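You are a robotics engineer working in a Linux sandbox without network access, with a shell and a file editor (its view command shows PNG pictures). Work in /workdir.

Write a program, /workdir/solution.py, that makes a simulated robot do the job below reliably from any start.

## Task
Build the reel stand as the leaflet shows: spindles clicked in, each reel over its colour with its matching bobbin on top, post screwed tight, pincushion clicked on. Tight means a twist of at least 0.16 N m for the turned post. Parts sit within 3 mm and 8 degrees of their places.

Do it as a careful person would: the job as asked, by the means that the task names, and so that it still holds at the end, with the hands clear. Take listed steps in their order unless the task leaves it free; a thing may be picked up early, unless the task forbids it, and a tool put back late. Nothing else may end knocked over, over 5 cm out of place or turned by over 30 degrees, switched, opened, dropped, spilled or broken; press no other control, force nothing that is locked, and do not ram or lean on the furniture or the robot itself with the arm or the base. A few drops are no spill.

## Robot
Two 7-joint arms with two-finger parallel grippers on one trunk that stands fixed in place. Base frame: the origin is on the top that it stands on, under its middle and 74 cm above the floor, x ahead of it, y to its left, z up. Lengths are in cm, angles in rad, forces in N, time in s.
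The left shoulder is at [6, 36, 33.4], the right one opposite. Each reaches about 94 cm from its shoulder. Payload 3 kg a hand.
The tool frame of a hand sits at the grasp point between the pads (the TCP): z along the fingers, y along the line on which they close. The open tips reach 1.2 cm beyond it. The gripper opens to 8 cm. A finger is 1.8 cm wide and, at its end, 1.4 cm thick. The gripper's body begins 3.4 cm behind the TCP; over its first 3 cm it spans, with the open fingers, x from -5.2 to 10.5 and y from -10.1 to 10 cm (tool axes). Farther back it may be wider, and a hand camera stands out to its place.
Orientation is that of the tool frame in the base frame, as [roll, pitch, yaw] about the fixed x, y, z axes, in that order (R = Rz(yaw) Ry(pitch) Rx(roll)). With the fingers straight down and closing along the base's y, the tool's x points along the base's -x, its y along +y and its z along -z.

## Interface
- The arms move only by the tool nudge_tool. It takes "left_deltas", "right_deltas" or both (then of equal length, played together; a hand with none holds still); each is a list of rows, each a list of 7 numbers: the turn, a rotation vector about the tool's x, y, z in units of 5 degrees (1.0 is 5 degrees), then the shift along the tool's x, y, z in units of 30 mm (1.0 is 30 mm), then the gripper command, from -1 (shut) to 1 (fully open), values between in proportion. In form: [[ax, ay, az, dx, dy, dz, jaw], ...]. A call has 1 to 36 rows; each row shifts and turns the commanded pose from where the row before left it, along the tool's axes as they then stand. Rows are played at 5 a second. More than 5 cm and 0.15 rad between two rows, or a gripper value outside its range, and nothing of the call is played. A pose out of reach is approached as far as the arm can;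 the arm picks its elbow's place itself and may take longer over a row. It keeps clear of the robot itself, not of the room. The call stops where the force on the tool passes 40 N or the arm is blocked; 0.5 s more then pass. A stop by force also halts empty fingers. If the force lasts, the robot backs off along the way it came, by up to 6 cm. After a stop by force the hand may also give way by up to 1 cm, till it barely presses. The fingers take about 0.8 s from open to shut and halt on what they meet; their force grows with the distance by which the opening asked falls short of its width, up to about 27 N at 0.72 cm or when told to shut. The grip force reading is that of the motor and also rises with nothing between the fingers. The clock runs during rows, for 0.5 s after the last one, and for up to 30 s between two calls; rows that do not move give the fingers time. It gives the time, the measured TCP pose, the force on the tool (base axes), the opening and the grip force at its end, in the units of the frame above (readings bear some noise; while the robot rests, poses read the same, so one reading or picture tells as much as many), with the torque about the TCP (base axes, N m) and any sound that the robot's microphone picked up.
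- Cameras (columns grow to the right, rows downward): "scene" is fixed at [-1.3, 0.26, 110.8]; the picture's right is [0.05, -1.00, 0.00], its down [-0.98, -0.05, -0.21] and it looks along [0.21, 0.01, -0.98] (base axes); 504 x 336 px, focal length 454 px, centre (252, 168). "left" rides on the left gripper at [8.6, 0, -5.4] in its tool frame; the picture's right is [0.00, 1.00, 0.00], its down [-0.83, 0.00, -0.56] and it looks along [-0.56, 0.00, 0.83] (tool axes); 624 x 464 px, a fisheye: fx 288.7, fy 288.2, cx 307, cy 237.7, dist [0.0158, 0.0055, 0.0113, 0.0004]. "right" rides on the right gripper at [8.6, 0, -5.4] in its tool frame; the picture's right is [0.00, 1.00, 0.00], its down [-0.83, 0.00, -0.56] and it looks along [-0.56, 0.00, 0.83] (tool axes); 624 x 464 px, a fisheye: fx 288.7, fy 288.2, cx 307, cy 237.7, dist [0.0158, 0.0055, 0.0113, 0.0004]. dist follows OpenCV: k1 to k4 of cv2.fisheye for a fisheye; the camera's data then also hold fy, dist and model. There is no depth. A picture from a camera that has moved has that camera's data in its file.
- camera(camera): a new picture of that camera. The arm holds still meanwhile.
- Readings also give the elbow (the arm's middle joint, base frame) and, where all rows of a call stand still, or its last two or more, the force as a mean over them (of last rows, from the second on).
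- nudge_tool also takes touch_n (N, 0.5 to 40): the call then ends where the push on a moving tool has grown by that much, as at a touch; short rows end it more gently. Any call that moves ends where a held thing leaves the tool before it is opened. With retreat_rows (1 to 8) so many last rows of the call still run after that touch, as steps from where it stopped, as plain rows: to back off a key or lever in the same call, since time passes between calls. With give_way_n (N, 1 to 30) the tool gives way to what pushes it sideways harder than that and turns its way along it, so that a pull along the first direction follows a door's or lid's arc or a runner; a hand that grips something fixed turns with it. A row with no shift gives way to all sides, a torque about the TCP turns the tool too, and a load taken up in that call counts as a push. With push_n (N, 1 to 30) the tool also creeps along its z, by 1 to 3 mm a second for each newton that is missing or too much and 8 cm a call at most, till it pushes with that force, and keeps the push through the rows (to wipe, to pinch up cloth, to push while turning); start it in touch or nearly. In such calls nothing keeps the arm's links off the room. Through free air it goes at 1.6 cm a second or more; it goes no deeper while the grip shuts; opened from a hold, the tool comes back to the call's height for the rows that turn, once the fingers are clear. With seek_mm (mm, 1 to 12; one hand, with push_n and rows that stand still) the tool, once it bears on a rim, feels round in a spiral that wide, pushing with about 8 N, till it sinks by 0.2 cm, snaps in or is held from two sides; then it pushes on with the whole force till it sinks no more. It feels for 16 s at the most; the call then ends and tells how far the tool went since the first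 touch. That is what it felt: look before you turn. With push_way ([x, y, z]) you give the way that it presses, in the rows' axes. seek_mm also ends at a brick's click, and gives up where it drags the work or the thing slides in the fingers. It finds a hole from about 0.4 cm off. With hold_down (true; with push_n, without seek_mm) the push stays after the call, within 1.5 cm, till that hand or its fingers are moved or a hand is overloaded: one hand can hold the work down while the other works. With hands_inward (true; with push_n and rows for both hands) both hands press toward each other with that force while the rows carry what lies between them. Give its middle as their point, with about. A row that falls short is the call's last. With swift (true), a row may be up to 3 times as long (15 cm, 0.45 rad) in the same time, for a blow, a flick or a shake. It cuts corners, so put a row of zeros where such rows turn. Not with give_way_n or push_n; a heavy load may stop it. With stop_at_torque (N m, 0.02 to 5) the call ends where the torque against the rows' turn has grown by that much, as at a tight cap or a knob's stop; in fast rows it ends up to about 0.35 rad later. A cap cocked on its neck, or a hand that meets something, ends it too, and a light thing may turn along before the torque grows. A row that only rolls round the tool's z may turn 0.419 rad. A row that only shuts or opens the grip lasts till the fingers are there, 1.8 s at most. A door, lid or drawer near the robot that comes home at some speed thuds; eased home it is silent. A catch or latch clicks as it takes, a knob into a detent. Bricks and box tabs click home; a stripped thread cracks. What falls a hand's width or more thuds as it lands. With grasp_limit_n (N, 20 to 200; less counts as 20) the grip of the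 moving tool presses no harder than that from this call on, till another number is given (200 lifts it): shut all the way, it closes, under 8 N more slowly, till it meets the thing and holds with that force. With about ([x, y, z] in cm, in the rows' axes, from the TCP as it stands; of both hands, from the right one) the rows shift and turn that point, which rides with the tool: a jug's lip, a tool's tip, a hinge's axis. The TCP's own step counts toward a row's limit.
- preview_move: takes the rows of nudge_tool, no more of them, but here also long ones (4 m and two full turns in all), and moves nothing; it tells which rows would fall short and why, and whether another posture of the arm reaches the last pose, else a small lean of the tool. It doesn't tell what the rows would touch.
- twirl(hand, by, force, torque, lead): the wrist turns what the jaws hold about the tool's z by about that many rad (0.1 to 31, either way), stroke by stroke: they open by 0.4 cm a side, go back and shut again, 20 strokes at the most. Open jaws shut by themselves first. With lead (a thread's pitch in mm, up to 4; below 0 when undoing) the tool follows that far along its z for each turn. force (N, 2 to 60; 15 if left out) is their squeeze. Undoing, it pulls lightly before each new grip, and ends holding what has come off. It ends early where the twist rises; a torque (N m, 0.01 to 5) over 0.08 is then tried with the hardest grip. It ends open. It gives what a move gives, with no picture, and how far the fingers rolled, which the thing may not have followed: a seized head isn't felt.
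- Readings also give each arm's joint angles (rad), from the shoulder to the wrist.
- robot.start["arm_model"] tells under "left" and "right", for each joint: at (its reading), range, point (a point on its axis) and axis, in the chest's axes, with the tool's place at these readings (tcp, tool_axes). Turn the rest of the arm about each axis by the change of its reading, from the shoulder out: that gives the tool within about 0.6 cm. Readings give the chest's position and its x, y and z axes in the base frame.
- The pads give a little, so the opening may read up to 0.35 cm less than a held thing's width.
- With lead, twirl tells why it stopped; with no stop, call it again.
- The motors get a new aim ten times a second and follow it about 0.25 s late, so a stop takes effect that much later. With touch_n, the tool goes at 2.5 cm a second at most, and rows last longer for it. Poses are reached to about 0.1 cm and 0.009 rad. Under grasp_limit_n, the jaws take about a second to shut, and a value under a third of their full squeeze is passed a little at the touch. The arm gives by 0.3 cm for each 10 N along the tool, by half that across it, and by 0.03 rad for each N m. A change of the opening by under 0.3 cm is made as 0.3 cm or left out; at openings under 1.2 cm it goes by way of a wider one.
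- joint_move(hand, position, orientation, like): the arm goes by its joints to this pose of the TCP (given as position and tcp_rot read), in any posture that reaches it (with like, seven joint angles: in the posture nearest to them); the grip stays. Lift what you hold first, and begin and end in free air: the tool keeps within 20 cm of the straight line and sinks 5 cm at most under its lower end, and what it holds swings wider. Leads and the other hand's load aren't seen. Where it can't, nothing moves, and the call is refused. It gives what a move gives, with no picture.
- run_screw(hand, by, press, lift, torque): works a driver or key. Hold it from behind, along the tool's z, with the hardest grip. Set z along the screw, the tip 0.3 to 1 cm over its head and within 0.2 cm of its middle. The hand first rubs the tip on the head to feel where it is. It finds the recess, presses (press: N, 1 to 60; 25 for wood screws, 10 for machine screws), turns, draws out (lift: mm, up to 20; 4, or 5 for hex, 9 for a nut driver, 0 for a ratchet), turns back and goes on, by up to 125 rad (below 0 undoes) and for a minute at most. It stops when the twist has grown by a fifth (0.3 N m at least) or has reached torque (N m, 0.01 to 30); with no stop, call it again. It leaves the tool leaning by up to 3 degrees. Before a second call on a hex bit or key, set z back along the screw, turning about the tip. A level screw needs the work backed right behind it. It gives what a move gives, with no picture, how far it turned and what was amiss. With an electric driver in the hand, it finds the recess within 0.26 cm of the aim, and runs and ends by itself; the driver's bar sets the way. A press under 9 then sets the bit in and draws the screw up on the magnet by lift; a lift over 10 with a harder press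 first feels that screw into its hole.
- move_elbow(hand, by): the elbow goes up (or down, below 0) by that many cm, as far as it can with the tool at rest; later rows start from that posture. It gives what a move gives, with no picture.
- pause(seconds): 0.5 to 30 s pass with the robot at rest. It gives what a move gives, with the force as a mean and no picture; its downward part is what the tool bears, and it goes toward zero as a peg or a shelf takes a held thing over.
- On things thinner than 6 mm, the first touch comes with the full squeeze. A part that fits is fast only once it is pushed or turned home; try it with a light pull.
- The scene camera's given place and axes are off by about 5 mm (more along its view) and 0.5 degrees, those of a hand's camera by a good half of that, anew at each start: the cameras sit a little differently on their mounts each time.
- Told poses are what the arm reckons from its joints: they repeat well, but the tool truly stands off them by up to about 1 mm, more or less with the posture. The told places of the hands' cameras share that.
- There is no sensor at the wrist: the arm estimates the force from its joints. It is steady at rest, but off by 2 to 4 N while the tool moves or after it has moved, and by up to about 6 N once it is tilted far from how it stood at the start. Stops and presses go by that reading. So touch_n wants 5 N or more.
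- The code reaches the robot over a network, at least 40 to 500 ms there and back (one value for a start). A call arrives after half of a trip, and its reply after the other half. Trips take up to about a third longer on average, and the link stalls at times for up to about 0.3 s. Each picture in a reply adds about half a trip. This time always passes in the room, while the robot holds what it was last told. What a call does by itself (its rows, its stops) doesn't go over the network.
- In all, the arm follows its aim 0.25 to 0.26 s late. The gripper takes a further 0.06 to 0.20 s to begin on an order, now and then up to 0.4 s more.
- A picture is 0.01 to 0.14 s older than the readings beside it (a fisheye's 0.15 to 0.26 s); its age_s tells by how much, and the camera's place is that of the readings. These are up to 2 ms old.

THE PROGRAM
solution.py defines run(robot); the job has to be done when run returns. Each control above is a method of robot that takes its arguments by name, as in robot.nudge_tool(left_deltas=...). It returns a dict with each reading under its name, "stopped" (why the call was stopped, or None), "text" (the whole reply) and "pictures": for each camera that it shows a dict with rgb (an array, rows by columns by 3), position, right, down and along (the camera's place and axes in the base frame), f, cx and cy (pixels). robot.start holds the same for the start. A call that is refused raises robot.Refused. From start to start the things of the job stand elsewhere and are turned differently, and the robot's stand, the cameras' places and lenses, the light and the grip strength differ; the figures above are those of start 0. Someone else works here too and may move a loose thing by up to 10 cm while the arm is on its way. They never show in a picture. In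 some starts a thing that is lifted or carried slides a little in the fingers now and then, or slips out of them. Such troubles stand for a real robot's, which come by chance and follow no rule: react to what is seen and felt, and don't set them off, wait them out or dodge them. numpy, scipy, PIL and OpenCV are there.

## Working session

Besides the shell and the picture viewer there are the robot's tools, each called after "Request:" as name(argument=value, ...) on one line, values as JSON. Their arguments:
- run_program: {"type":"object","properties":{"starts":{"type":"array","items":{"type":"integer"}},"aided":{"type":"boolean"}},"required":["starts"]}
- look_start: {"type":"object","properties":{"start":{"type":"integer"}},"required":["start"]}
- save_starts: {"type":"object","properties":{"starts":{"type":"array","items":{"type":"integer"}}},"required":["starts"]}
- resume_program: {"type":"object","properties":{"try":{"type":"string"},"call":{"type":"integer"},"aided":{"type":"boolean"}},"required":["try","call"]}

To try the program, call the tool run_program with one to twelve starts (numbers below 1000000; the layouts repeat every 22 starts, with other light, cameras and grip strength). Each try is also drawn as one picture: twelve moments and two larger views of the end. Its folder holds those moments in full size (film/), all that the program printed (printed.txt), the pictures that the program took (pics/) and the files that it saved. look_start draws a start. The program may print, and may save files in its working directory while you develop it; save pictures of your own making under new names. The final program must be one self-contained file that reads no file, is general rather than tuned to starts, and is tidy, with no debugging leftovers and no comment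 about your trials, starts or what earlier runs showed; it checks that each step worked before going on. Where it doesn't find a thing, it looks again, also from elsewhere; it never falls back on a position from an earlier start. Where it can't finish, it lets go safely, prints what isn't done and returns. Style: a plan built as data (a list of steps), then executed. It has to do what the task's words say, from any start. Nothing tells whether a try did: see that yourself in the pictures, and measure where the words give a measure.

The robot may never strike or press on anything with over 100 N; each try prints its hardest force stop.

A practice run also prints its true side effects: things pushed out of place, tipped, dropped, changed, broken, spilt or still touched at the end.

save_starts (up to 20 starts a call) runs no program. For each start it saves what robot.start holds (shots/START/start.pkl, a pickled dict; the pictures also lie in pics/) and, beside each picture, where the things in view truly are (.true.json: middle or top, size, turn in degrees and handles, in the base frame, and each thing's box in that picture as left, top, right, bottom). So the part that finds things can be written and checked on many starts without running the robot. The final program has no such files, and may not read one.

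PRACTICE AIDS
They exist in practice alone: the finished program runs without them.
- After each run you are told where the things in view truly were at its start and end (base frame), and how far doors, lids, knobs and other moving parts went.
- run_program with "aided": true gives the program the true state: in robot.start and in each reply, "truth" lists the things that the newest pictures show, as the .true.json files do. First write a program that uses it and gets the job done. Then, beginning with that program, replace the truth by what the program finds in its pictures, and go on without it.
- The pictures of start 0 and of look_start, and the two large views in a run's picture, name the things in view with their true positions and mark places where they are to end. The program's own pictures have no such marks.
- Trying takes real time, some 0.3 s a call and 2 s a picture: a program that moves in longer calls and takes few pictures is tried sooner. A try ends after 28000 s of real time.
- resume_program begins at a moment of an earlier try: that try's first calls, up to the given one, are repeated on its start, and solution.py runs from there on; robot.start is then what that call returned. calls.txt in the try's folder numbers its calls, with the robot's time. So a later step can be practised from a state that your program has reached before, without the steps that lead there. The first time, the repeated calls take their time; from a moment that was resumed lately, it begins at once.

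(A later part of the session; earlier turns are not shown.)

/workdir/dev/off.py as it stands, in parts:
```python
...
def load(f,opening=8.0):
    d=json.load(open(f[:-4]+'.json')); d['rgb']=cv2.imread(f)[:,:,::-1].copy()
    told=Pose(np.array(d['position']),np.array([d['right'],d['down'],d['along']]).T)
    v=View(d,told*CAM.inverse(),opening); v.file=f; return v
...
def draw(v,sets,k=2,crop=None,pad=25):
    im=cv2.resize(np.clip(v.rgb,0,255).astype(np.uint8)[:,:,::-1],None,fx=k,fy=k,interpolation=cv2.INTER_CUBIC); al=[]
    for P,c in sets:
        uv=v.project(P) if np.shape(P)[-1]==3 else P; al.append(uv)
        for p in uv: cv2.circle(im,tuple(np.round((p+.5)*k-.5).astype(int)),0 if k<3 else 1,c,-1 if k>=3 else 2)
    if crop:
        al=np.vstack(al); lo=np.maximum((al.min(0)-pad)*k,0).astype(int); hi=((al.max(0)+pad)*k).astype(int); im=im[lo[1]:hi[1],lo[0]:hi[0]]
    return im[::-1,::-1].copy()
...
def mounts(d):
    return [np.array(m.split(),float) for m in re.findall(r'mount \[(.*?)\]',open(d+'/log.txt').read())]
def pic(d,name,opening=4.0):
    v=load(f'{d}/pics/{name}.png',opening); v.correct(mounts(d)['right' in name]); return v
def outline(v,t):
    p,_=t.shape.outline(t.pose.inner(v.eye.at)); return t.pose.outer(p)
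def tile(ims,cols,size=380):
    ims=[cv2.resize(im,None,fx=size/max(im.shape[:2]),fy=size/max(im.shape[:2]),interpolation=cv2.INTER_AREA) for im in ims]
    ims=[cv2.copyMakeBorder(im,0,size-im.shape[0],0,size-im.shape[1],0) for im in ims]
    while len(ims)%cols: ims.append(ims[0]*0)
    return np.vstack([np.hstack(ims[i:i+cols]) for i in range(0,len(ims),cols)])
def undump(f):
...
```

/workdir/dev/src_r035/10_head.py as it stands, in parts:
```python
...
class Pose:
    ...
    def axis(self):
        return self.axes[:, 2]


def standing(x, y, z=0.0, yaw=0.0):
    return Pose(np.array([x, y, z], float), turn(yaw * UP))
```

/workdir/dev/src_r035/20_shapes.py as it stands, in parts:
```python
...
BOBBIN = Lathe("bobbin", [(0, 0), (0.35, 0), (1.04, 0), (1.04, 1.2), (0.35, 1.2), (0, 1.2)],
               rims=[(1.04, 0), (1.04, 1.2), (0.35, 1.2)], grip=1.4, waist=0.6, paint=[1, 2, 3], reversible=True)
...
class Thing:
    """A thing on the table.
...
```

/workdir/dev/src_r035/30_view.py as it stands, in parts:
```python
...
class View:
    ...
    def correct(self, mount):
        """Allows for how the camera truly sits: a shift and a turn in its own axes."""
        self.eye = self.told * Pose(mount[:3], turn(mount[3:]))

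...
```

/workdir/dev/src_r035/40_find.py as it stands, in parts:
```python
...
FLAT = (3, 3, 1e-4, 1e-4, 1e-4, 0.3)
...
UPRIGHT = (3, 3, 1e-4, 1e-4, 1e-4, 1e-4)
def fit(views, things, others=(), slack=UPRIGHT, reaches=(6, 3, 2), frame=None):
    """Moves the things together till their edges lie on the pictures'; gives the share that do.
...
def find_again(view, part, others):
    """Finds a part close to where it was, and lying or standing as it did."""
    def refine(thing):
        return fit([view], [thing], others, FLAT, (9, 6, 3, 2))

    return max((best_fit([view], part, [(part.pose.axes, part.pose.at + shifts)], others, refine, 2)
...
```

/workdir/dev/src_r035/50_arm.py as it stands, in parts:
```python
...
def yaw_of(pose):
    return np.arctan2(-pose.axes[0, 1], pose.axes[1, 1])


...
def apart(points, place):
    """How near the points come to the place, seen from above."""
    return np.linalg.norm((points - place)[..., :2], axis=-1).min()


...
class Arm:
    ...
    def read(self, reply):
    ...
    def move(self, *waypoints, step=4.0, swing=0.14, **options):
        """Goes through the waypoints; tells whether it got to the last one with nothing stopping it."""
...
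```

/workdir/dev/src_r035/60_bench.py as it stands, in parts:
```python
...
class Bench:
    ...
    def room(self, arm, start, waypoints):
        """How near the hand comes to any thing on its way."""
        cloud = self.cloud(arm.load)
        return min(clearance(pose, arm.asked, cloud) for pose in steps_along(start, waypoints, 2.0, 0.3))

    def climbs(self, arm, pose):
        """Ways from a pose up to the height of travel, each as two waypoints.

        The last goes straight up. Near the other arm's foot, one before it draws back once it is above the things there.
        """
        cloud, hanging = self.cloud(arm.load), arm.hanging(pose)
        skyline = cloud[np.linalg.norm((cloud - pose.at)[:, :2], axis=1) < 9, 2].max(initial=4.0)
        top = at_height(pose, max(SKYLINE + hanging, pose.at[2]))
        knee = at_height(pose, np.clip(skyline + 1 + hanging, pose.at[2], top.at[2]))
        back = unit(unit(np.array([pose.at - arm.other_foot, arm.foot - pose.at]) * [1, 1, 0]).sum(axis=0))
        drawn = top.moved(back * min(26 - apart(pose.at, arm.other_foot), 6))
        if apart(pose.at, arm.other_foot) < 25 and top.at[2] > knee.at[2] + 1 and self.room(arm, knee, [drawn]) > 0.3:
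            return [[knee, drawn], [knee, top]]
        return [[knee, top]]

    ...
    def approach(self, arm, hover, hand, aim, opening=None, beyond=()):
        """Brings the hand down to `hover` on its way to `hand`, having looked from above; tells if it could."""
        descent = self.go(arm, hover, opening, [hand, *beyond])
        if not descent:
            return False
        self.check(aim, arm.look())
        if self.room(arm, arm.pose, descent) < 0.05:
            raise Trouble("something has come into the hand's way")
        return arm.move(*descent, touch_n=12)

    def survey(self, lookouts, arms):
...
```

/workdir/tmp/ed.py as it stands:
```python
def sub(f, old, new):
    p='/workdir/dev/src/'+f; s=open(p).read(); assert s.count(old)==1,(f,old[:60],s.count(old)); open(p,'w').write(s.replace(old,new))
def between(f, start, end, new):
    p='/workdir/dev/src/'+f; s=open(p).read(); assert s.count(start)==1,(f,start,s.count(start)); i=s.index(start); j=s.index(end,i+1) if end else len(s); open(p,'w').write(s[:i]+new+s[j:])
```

View /workdir/runs/035_start77/film.png

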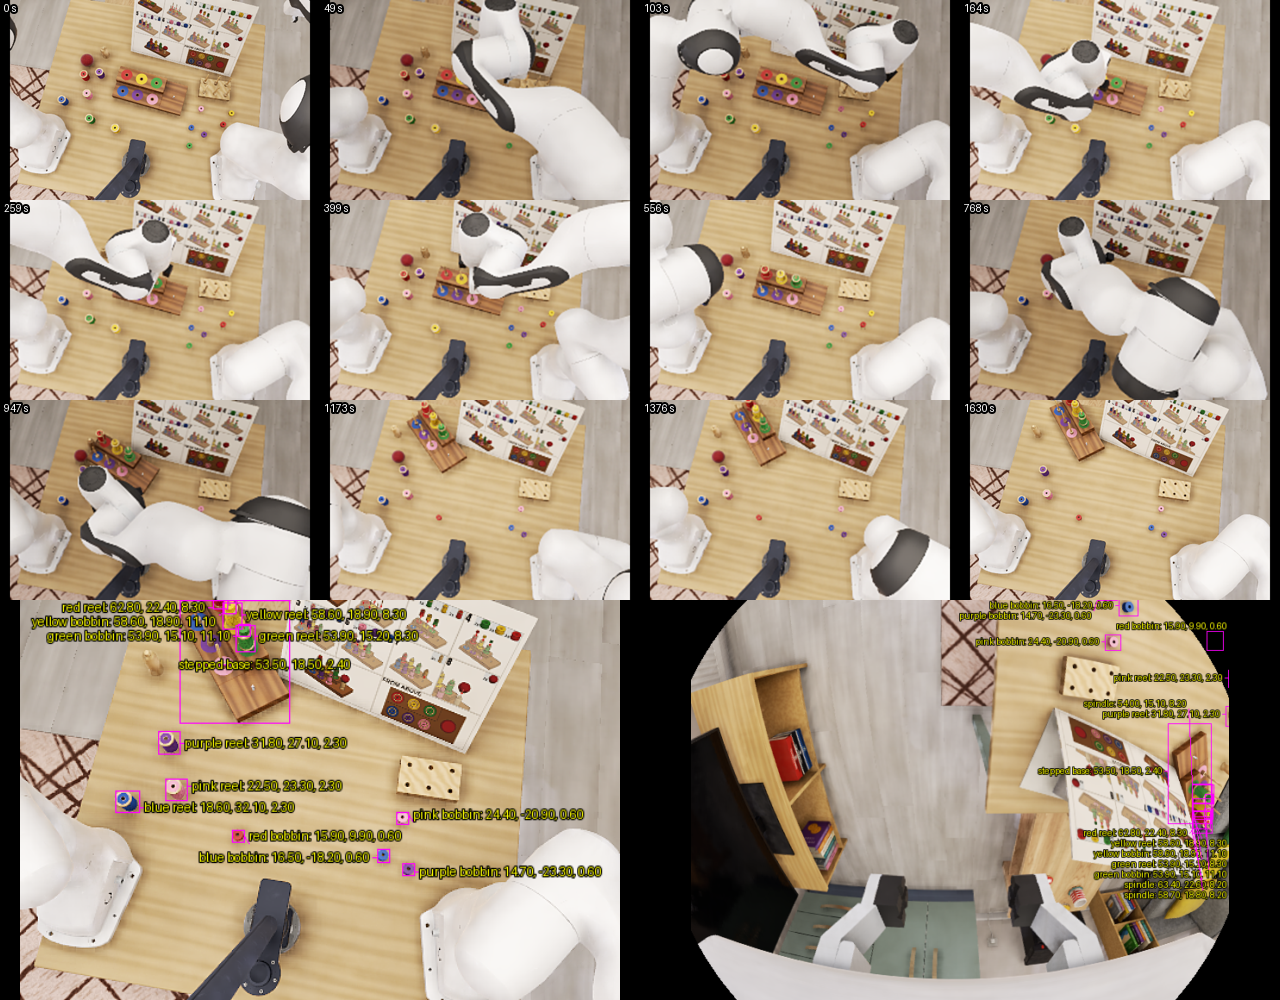

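```bash
cd /workdir; ls -l --time-style=full-iso runs/035_start*/log.txt runs/035_start*/film.png | awk '{print $7,$9}' | cut -c1-8,19-; sed -n '/dump under 2/,/set down red bobbin/p' runs/035_start77/log.txt | cut -c1-200 | head -70; grep -h -A1 'dump under' runs/035_start*/log.txt | grep sits | awk '{print $NF}' | sort | tr '\n' ' '
```

```text
00:00:00 runs/035_start62/film.png
03:19:53 runs/035_start62/log.txt
00:00:00 runs/035_start63/film.png
03:24:06 runs/035_start63/log.txt
00:00:00 runs/035_start64/film.png
03:20:29 runs/035_start64/log.txt
00:00:00 runs/035_start65/film.png
03:24:35 runs/035_start65/log.txt
00:00:00 runs/035_start70/film.png
03:17:42 runs/035_start70/log.txt
00:00:00 runs/035_start72/film.png
03:03:18 runs/035_start72/log.txt
00:00:00 runs/035_start73/film.png
03:22:41 runs/035_start73/log.txt
00:00:00 runs/035_start76/film.png
03:18:26 runs/035_start76/log.txt
00:00:00 runs/035_start77/film.png
04:19:28 runs/035_start77/log.txt
00:00:00 runs/035_start79/film.png
02:42:23 runs/035_start79/log.txt
00:00:00 runs/035_start81/film.png
03:22:21 runs/035_start81/log.txt
00:00:00 runs/035_start83/film.png
03:21:46 runs/035_start83/log.txt
dump under 2 red reel [32.116  9.541  5.994]
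sits red reel [-0.03  0.05 -0.  ] 0.28
confirm base [-0.   -0.03 -0.01] 0.68
sits red reel [-0.04  0.06  0.02] 0.29
   [769.9] r [32.13  9.6  15.91] err [-0.03  0.01  0.01] f [ 0.5  0.4 -1.7] tz -0.04 w 2.0   
   [771.9] r [32.09  9.55 20.2 ] err [-0.01  0.04 -0.03] f [ 1.2 -1.1 -0.9] tz -0.12 w 2.0   
confirm base [-0.01 -0.09 -0.01] 0.78
sits red reel [-0.46  0.14 -0.9 ] 0.33
   [775.5] r [32.07  9.41 20.19] err [ 0.02 -0.02 -0.04] f [1.  0.3 0.4] tz 0.0 w 2.0   
confirm base [-0.12 -0.13  0.01] 0.72
sits red reel [-0.23 -0.02  0.26] 0.32
TROUBLE red bobbin on its spindle not at its place: red reel
   [781.6] r [ 39.62 -52.17  41.86] err [-0.38 -0.17 -0.14] f [1.2 0.9 1.2] tz -0.1 w 2.0   
   [788.5] l [31.91  9.28 20.04] err [ 0.01 -0.04  0.04] f [-1.2 -0.8  0.5] tz 0.16 w 8.0   
   [793.1] l [32.03  9.25 20.03] err [ 0.13 -0.07  0.03] f [-1.6 -1.4  0.9] tz 0.05 w 8.0   
   [797.8] l [31.97  9.31 20.03] err [ 0.07 -0.01  0.03] f [-2.5 -0.7  1. ] tz -0.16 w 8.0   
   [802.3] l [31.91  9.25 20.04] err [ 0.01 -0.07  0.04] f [-2.1  0.   0.7] tz 0.08 w 8.0   
dump dump 3 red reel [31.9    9.318  5.99 ]
RECOVER red reel [31.9    9.318  0.   ] 4 0.537612552043677 (array([36.224, 25.565,  4.148]), array([-0.107,  0.683,  0.722])) 0.537612552043677
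   [816.8] l [41.03  0.08 20.03] err [0.03 0.08 0.03] f [-1.3 -0.2  0.4] tz 0.08 w 8.0   
   [821.3] l [41.08  0.04 19.98] err [ 0.08  0.04 -0.02] f [-1.5 -1.9  0.6] tz 0.06 w 8.0   
   [825.9] l [40.95 -0.03 20.  ] err [-0.05 -0.03  0.  ] f [-1.6 -0.9  0.9] tz -0.12 w 8.0   
   [830.5] l [40.95 -0.01 19.95] err [-0.05 -0.01 -0.05] f [-2.3 -0.4  1.1] tz 0.11 w 8.0   
dump dump 4 red reel [31.9    9.318  5.99 ]
RECOVER red reel [41.  0.  0.] 4 0.5065474703794197 (array([36.224, 25.565,  4.148]), array([-0.107,  0.683,  0.722])) 0.537612552043677
   [842.5] l [40.98 21.89 20.08] err [-0.02 -0.11  0.08] f [-0.9 -1.5  0.4] tz 0.12 w 8.0   
   [847.2] l [41.07 22.09 19.99] err [ 0.07  0.09 -0.01] f [-1.2 -1.2  1.2] tz -0.04 w 8.0   
   [851.8] l [40.94 21.97 19.94] err [-0.06 -0.03 -0.06] f [-2.  -0.2  1. ] tz -0.11 w 8.0   
   [856.4] l [40.96 22.01 19.96] err [-0.04  0.01 -0.04] f [-2.1 -0.5  1.4] tz 0.0 w 8.0   
dump dump 5 red reel [31.9    9.318  5.99 ]
RECOVER red reel [41. 22.  0.] 4 0.4217388483627044 (array([36.224, 25.565,  4.148]), array([-0.107,  0.683,  0.722])) 0.537612552043677
   [868.0] l [22.64  3.72 19.94] err [-0.02  0.05 -0.06] f [-1.5 -0.7  0.5] tz 0.03 w 8.0   
   [870.0] l [18.98  0.06 19.97] err [-0.02  0.06 -0.03] f [-1.8  0.1  0.4] tz 0.12 w 8.0   
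   [874.6] l [19.01 -0.03 19.95] err [ 0.01 -0.03 -0.05] f [-0.5 -1.9  0.7] tz 0.01 w 8.0   
   [879.1] l [18.99 -0.01 20.06] err [-0.01 -0.01  0.06] f [-2.7 -1.   0.6] tz 0.0 w 8.0   
   [883.6] l [19.02  0.02 20.08] err [0.02 0.02 0.08] f [-3.4  0.   0.6] tz 0.03 w 8.0   
dump dump 6 red reel [31.9    9.318  5.99 ]
RECOVER red reel [19.  0.  0.] 4 0.23653934053582473 (array([36.224, 25.565,  4.148]), array([-0.107,  0.683,  0.722])) 0.537612552043677
dump dump 7 red reel [31.9    9.318  5.99 ]
RECOVER red reel [19. 22.  0.] 0 0.23653934053582473 (array([36.224, 25.565,  4.148]), array([-0.107,  0.683,  0.722])) 0.537612552043677
   [896.2] l [ 40.99 -22.    20.1 ] err [-0.01  0.    0.1 ] f [-0.6 -0.6  0.6] tz 0.0 w 8.0   
   [900.7] l [ 40.96 -22.04  19.89] err [-0.04 -0.04 -0.11] f [-1.2 -1.3  1.3] tz 0.11 w 8.0   
   [905.2] l [ 40.93 -22.01  20.07] err [-0.07 -0.01  0.07] f [-2.8 -0.6 -0.1] tz -0.13 w 8.0   
   [909.8] l [ 40.99 -22.09  20.1 ] err [-0.01 -0.09  0.1 ] f [-2.   0.6  0.6] tz -0.01 w 8.0   
dump dump 8 red reel [31.9    9.318  5.99 ]
RECOVER red reel [ 41. -22.   0.] 4 0.32025861692657476 (array([36.224, 25.565,  4.148]), array([-0.107,  0.683,  0.722])) 0.537612552043677
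   [917.2] l [ 19.03 -22.    19.94] err [ 0.03  0.   -0.06] f [-1.6 -0.4  0.9] tz 0.04 w 8.0   
dump dump 9 red reel [31.9    9.318  5.99 ]
RECOVER red reel [ 19. -22.   0.] 1 0.32025861692657476 (array([36.224, 25.565,  4.148]), array([-0.107,  0.683,  0.722])) 0.537612552043677
   [923.8] l [40.53 51.84 42.15] err [ 0.53 -0.16  0.15] f [-2.5 -0.5  0.3] tz -0.03 w 8.0   
   [929.0] r [16.13 10.2  16.01] err [0.12 0.14 0.11] f [ 0.5 -2.3  0.6] tz 0.02 w 2.0   
find purple reel 1 11.0 [32.01 26.74 -0.  ] [0.18 6.15 0.  ] 0.75
   [936.3] r [15.96  9.97  3.21] err [-0.05 -0.09  0.01] f [-1.   0.3  1.2] tz 0.01 w 2.0 {'touch_n': 12}  
set down red bobbin [16. 10.  0.] tilt 0.0 slant -0.004000390943138414
0.28 0.85 0.85 0.87 0.87 0.87 0.88 0.88 0.88 0.88 0.88 0.89 0.89 0.89 0.89 0.9 0.9 0.9 0.91 0.91 0.91 0.91 0.91 0.91 0.91 0.92 0.93 0.93 0.93 0.93 0.93 0.93 0.93 0.94 0.94 0.94 0.95 0.95 0.95 0.95 0.96 0.96 0.96 0.96 0.96 0.96 0.97 0.97 0.97 0.97 0.97 0.98 0.98 0.98 0.98 0.99 0.99 1.0 1.0 1.0 
```

```bash
cd /workdir; grep -n -i 'fall short\|fell short\|short' runs/035_start79/calls.txt | tail -5 | cut -c1-400; tail -60 runs/035_start79/calls.txt | cut -c1-250 | head -24; echo ------; sed -n '/DONE yellow bobbin/,$p' runs/035_start72/log.txt | cut -c1-260 | grep -v '^   \[' | head -40; grep -B12 -m1 'TROUBLE green reel' runs/035_start72/log.txt | cut -c1-260
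```

```text
502 547.7 s nudge_tool
503 548.8 s pause
504 548.9 s camera
505 550.2 s nudge_tool
506 551.0 s nudge_tool
507 551.3 s preview_move
508 552.9 s nudge_tool
509 553.0 s preview_move
510 554.1 s nudge_tool
511 555.2 s pause
512 555.3 s camera
513 561.7 s nudge_tool
514 562.8 s pause
515 562.9 s camera
516 564.2 s nudge_tool
517 565.0 s nudge_tool
518 565.3 s preview_move
519 566.9 s nudge_tool
520 567.0 s preview_move
521 568.1 s nudge_tool
522 569.2 s pause
523 569.3 s camera
524 575.7 s nudge_tool
525 576.8 s pause
------
DONE yellow bobbin on its spindle
confirm red bobbin [ 0.05  0.11 -0.  ] 0.9
ROOM red bobbin [[], ['purple bobbin', 'pink bobbin'], ['purple bobbin'], ['purple bobbin'], ['purple bobbin'], [], []]
confirm purple bobbin [-0.05 -0.14 -0.  ] 0.89
take purple bobbin left tilt 0.3 slant 0.3 [ 0.    -0.     1.557] yaw -2.09 room 1.61 strain 0.7 gap 11.47 w 3.7800000000000002
confirm purple bobbin [-0.02  0.05  0.  ] 0.87
TROUBLE red bobbin on its spindle the hand met something on its way to the purple bobbin
confirm red bobbin [-0.06 -0.09 -0.  ] 0.9
ROOM red bobbin [[], ['purple bobbin', 'pink bobbin'], ['purple bobbin'], ['purple bobbin'], ['purple bobbin'], [], []]
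confirm purple bobbin [ 0.04  0.11 -0.  ] 0.9
take purple bobbin left tilt 0.3 slant 0.3 [-0.    -0.     1.557] yaw 2.88 room 1.63 strain 0.73 gap 11.36 w 3.7800000000000002
confirm purple bobbin [ 0.22 -0.06 -0.  ] 0.77
set down purple bobbin [ 14. -14.   0.] tilt 0.0 slant 0.29900255570091583
held [ 0.426 -0.     1.595] [-0.283 -0.055  0.219] [-0.283  0.001 -0.959] 1.0
confirm red bobbin [-0.03  0.12 -0.  ] 0.89
ROOM red bobbin [[], ['pink bobbin'], [], [], [], [], []]
confirm pink bobbin [-0.   -0.07  0.  ] 0.8
take pink bobbin left tilt -0.0 slant -0.0 [0.  0.  1.4] yaw -2.09 room 2.75 strain 0.38 gap 17.61 w 3.7800000000000002
confirm pink bobbin [-0.08  0.02  0.  ] 0.85
set down pink bobbin [ 44. -34.   0.] tilt 0.0 slant -0.005000328058798927
held [-0.01  0.    1.4 ] [ 0.052 -0.077 -0.062] [ 0.007  0.001 -1.   ] 0.95
confirm red bobbin [-0.07 -0.12 -0.  ] 0.9
ROOM red bobbin [[], [], [], [], [], [], []]
TROUBLE red bobbin on its spindle no hand can get at the red bobbin
ROOM red bobbin [[], [], [], [], [], [], []]
TROUBLE red bobbin on its spindle no hand can get at the red bobbin
ROOM red bobbin [[], [], [], [], [], [], []]
TROUBLE red bobbin on its spindle no hand can get at the red bobbin
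ROOM red bobbin [[], [], [], [], [], [], []]
TROUBLE red bobbin on its spindle no hand can get at the red bobbin
ROOM red bobbin [[], [], [], [], [], [], []]
TROUBLE red bobbin on its spindle no hand can get at the red bobbin
ROOM red bobbin [[], [], [], [], [], [], []]
TROUBLE red bobbin on its spindle no hand can get at the red bobbin
ROOM red bobbin [[], [], [], [], [], [], []]
TROUBLE red bobbin on its spindle no hand can get at the red bobbin
DONE hands clear
   [365.6] l [20.4   9.97 12.15] err [-0.03  0.02  0.  ] f [-1.1  0.8  1.5] tz 0.04 w 1.73   
   [367.1] l [20.37  9.98 15.75] err [-0.03  0.01 -0.2 ] f [-1.6  1.5  2.8] tz 0.03 w 1.73   
confirm base [0.02 0.03 0.02] 0.89
sits spindle [-0.01 -0.02 -0.05] 0.89
DONE spindle clicked into the red socket
   [373.1] l [39.9  52.17 41.94] err [-0.1   0.17 -0.06] f [0.3 1.4 3.1] tz 0.02 w 1.73   
   [383.0] r [25.4  30.71 15.82] err [-0.11  0.07 -0.11] f [-0.2  0.1  0.4] tz -0.12 w 4.61   
confirm green reel [-0.1   0.17  0.  ] 0.86
   [390.1] r [21.89 35.3   7.16] err [ 0.04 -0.09  0.06] f [0.5 0.9 1.5] tz 0.12 w 4.61 {'touch_n': 12}  
take green reel right tilt 0.3 slant 0.3 [0.  0.  3.8] yaw 2.36 room 1.16 strain 0.82 gap 11.03 w 4.6
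confirm green reel [-0.13  0.15 -0.  ] 0.66
   [393.1] r [23.43 35.24  6.93] err [-2.01  0.27  0.36] f [-0.6  0.   0.4] tz -0.07 w 4.61   
TROUBLE green reel on its spindle the right arm did not get where it was sent
```

```bash
cd /workdir; sed -n '/DONE yellow bobbin/,$p' runs/035_start72/log.txt | cut -c1-220 | grep -B3 -A3 'confirm red bobbin' | head -48; grep -h 'take red bobbin' runs/035_start70/log.txt | cut -c1-160
cat > tmp/q.py <<'EOF'
exec(open('/workdir/dev/off.py').read())
note=lambda *a:None
d='data/r035/s79'; fs=sorted(glob.glob(d+'/pics/*left.png'))[-8:]
for f in fs:
    v=pic(d,os.path.basename(f)[:-4],3.78); t=Thing(BOBBIN,'yellow',standing(25.93,-34.87))
    p,s=find_again(v,t,[]); print(f[-14:],v.tool.at.round(1),round(yaw_of(v.tool),2),'part yaw drift',round(np.arctan2(p.axes[1,0],p.axes[0,0]),2),round(s,2))
vs,aim,o=undump('data/r035/s77/under2.pkl'); v=vs[0]
ims=[draw(v,[(outline(v,aim),(0,255,0))],3,True,50)]
vs,aim,o=undump('data/r035/s77/dump3.pkl')
ims+=[draw(v,[(outline(v,aim),(0,255,0))],3,True,70) for v in vs[:3]]
cv2.imwrite('tmp/q.png',tile(ims,4,380))
EOF
python3 tmp/q.py
```

```text
DONE yellow bobbin on its spindle
   [696.7] l [ 15.85 -19.58  16.06] err [-0.08  0.06  0.02] f [-0.2  0.7  1. ] tz 0.16 w 7.97   
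confirm red bobbin [ 0.05  0.11 -0.  ] 0.9
   [703.0] l [ 14.64 -24.53   8.12] err [0.29 0.89 4.32] f [-0.8  1.   1.7] tz 0.36 w 7.97 {'touch_n': 12}  
   [705.0] l [ 16.07 -18.69  16.01] err [-0.07  0.03 -0.07] f [-0.8  0.7  2.4] tz 0.12 w 7.97   
   [713.3] l [40.13 51.93 42.23] err [ 0.13 -0.07  0.23] f [-0.3  0.3  2.7] tz 0.14 w 7.97   
--
TROUBLE red bobbin on its spindle the hand met something on its way to the purple bobbin
   [744.4] l [ 22.82 -24.31  15.87] err [-0.06 -0.02 -0.06] f [-1.5  0.1  0.6] tz 0.11 w 3.77   
   [746.9] l [ 15.93 -19.7   16.08] err [-0.   -0.06  0.04] f [0.1 0.6 2.9] tz 0.09 w 7.99   
confirm red bobbin [-0.06 -0.09 -0.  ] 0.9
   [753.3] l [ 14.57 -24.54   7.9 ] err [0.22 0.88 4.1 ] f [-0.7 -0.4  1.3] tz 0.12 w 7.99 {'touch_n': 12}  
   [755.4] l [ 16.01 -18.8   16.02] err [-0.05 -0.07 -0.05] f [-0.5  0.1  2.1] tz 0.14 w 7.99   
   [763.6] l [40.09 51.93 42.39] err [ 0.09 -0.07  0.39] f [-0.8 -0.2  2.4] tz 0.18 w 7.99   
--
   [815.7] l [ 14.02 -13.91   4.74] err [0.05 0.   0.02] f [-1.2 -0.2  1.7] tz -0.07 w 3.17   
   [818.1] l [ 14.2  -11.43  15.93] err [-0.06 -0.01  0.  ] f [-0.7  1.   1.1] tz -0.09 w 3.17   
   [821.3] l [ 15.91 -19.63  16.01] err [-0.02  0.01 -0.03] f [-1.2  0.3  0.8] tz -0.02 w 7.99   
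confirm red bobbin [-0.03  0.12 -0.  ] 0.89
   [827.7] l [ 14.64 -24.57   8.1 ] err [0.29 0.85 4.3 ] f [0.5 1.5 1.4] tz 0.29 w 7.99 {'touch_n': 12}  
   [829.7] l [ 16.03 -18.77  16.05] err [-0.11 -0.01 -0.01] f [0.7 0.7 1.4] tz 0.15 w 7.99   
   [838.0] l [40.28 51.94 42.06] err [ 0.28 -0.06  0.06] f [-0.7  0.2  1.4] tz 0.06 w 7.99   
--
   [900.8] l [ 43.99 -34.     4.46] err [-0.04  0.03 -0.04] f [-2.1 -0.4  1.6] tz -0.02 w 3.19   
   [902.8] l [ 44.02 -34.08  15.68] err [ 0.03 -0.08 -0.03] f [-2.2  0.3  2.4] tz 0.12 w 3.19   
   [906.2] l [ 15.95 -19.54  16.18] err [0.02 0.1  0.14] f [-0.2  0.3  2.2] tz 0.05 w 7.99   
confirm red bobbin [-0.07 -0.12 -0.  ] 0.9
   [912.6] l [ 14.55 -24.49   8.04] err [0.2  0.93 4.24] f [-0.8  0.4  3. ] tz 0.1 w 7.99 {'touch_n': 12}  
   [914.5] l [ 16.02 -18.67  15.99] err [-0.01  0.01 -0.05] f [-0.4  0.3  2.1] tz 0.0 w 7.99   
   [925.6] l [40.03 51.93 42.16] err [ 0.03 -0.07  0.16] f [-1.5  0.5  1.9] tz -0.04 w 7.99   
take red bobbin left tilt 0.55 slant 0.55 [-0.607  2.652  1.669] yaw -2.62 room 1.34 strain 0.96 gap 10.56 w 8.0
take red bobbin left tilt -0.0 slant -0.0 [0.  0.  1.4] yaw -2.23 room 3.55 strain 0.57 gap 16.1 w 3.7800000000000002
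s/544_left.png [ 29.3 -29.9  15.7] -2.1 part yaw drift 0.48 0.89
s/548_left.png [ 25.9 -34.9   3.8] -2.1 part yaw drift 0.03 0.84
s/556_left.png [ 29.5 -30.   15.8] -2.1 part yaw drift 0.5 0.86
s/559_left.png [ 25.9 -34.8   3.8] -2.1 part yaw drift -0.0 0.86
s/567_left.png [ 29.4 -30.   15.7] -2.09 part yaw drift 0.41 0.88
s/571_left.png [ 25.9 -34.9   3.8] -2.09 part yaw drift 0.02 0.86
s/583_left.png [ 29.4 -30.   15.8] -2.09 part yaw drift -0.01 0.84
s/586_left.png [ 25.8 -34.9   3.7] -2.09 part yaw drift -0.03 0.85
```

View /workdir/tmp/q.png

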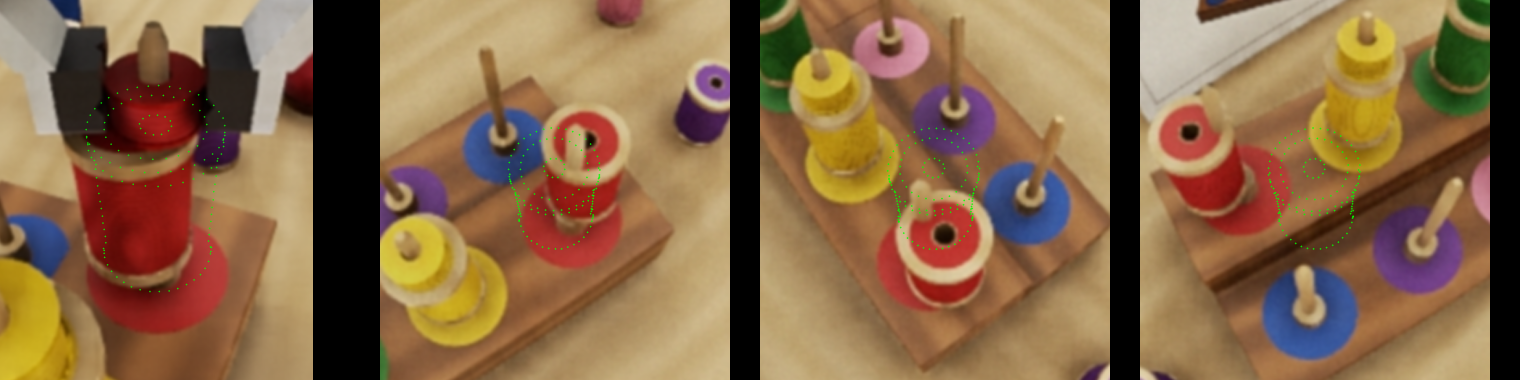

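```bash
cd /workdir; python3 - <<'EOF'
exec(open('tmp/ed.py').read())
sub('40_find.py','''        return fit([view], [thing], others, FLAT, (9, 6, 3, 2))
''','''        return fit([view], [thing], others, UPRIGHT if abs(part.pose.axis[2]) > 0.99 else FLAT, (9, 6, 3, 2))
''')
sub('60_bench.py','axis=1) < 9, 2].max(initial=4.0)','axis=1) < 9, 2].max(initial=1.0)')
sub('60_bench.py','''        return arm.move(*descent, touch_n=12)
''','''        if arm.move(*descent, touch_n=12):
            return True
        close = not arm.reply["stopped"] and apart(arm.pose.at, hover.at) < 3
        return close and self.room(arm, arm.pose, [hover]) > 0.05 and arm.move(hover, step=0.8, touch_n=12)
''')
EOF
cat > tmp/q.py <<'EOF'
exec(open('/workdir/dev/off.py').read())
print(sorted(round(f[3],2) for f in pickle.load(open('data/found.pkl','rb'))))
d='data/r035/s77'; vs,aim,o=undump(d+'/under2.pkl'); ims=[]
fs=sorted(glob.glob(d+'/pics/*right.png')); V=[load(f,2.0) for f in fs]
k=int(np.argmin([np.linalg.norm(v.tool.at-vs[0].tool.at) for v in V]))
for v in V[k-2:k+1]:
    v.correct(mounts(d)[1]); print(v.file,v.tool.at); ims.append(draw(v,[(outline(v,aim),(0,255,0))],3,True,50))
cv2.imwrite('tmp/q.png',tile(ims,3,380))
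EOF
python3 tmp/q.py; grep -B8 'dump under 2' data/r035/s77/log.txt | cut -c1-200; grep -h -B3 'dump under' runs/035_start*/log.txt | grep '^   \[' | grep -o 'f \[[^]]*\]' | awk '{print $NF}' | tr -d ']' | sort -n | tr '\n' ' '
```

```text
[np.float64(0.63), 0.77, 0.79, 0.8, 0.81, 0.81, np.float64(0.81), np.float64(0.82), 0.82, 0.82, 0.82, 0.83, 0.83, 0.84, 0.84, 0.84, 0.84, 0.84, 0.84, 0.85, np.float64(0.86), np.float64(0.86), 0.87, 0.87, 0.88, 0.88, np.float64(0.89), 0.9, 0.9, 0.9, 0.91, 0.91, 0.92, 0.95]
data/r035/s77/pics/634_right.png [32.146  9.614 16.062]
data/r035/s77/pics/639_right.png [32.152  9.517 12.137]
data/r035/s77/pics/642_right.png [32.153  9.518 12.137]
confirm base [-0.05 -0.04  0.03] 0.78
   [759.8] r [32.15  9.65 15.94] err [0.02 0.02 0.05] f [-0.1  0.  -0.6] tz -0.12 w 2.0 {'touch_n': 12}  
held [ 0.041 -0.     1.4  ] [-0.207  0.042  0.082] [ 0.013  0.    -1.   ] 1.0
confirm base [-0.   -0.   -0.02] 0.78
   [762.6] r [32.14  9.58 14.73] err [-0.   -0.02  0.04] f [1.1 0.6 1.2] tz 0.16 w 2.0 {'touch_n': 8}  
   [764.4] r [32.1   9.55 13.91] err [-0.04 -0.05  0.02] f [ 0.4 -0.9  0.9] tz 0.08 w 2.0 {'touch_n': 7}  
   [766.0] r [32.17  9.59 12.05] err [ 0.03 -0.01 -0.02] f [ 1.1 -0.5  0.8] tz 0.24 w 2.0 {'touch_n': 7}  
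engaged at [ 0.03 -0.01  0.16] (0, 0)
dump under 2 red reel [32.116  9.541  5.994]
-2.1 -1.2 -1.1 -0.9 -0.8 -0.7 -0.5 -0.4 -0.3 -0.3 -0.3 -0.3 -0.2 -0.2 -0.2 -0.1 -0.1 -0.1             0.1 0.1 0.1 0.2 0.2 0.2 0.2 0.2 0.2 0.3 0.3 0.4 0.4 0.5 0.5 0.6 0.6 0.7 0.7 0.7 0.7 0.7 0.8 0.8 0.8 0.8 0.9 0.9 0.9 0.9 1.1 1.1 1.2 1.2 1.3 1.3 1.3 1.3 1.4 1.4 1.4 1.4 1.5 1.5 1.5 1.6 1.6 1.6 1.6 1.7 1.7 1.7 1.7 1.8 1.8 1.8 1.9 1.9 1.9 1.9 2.1 2.3 2.3 2.3 2.3 2.3 2.4 2.5 2.5 2.5 2.6 2.7 2.7 2.7 2.8 2.8 2.9 2.9 2.9 3.1 3.1 3.1 3.2 3.2 3.3 3.3 3.4 3.5 4.1 4.1 
```

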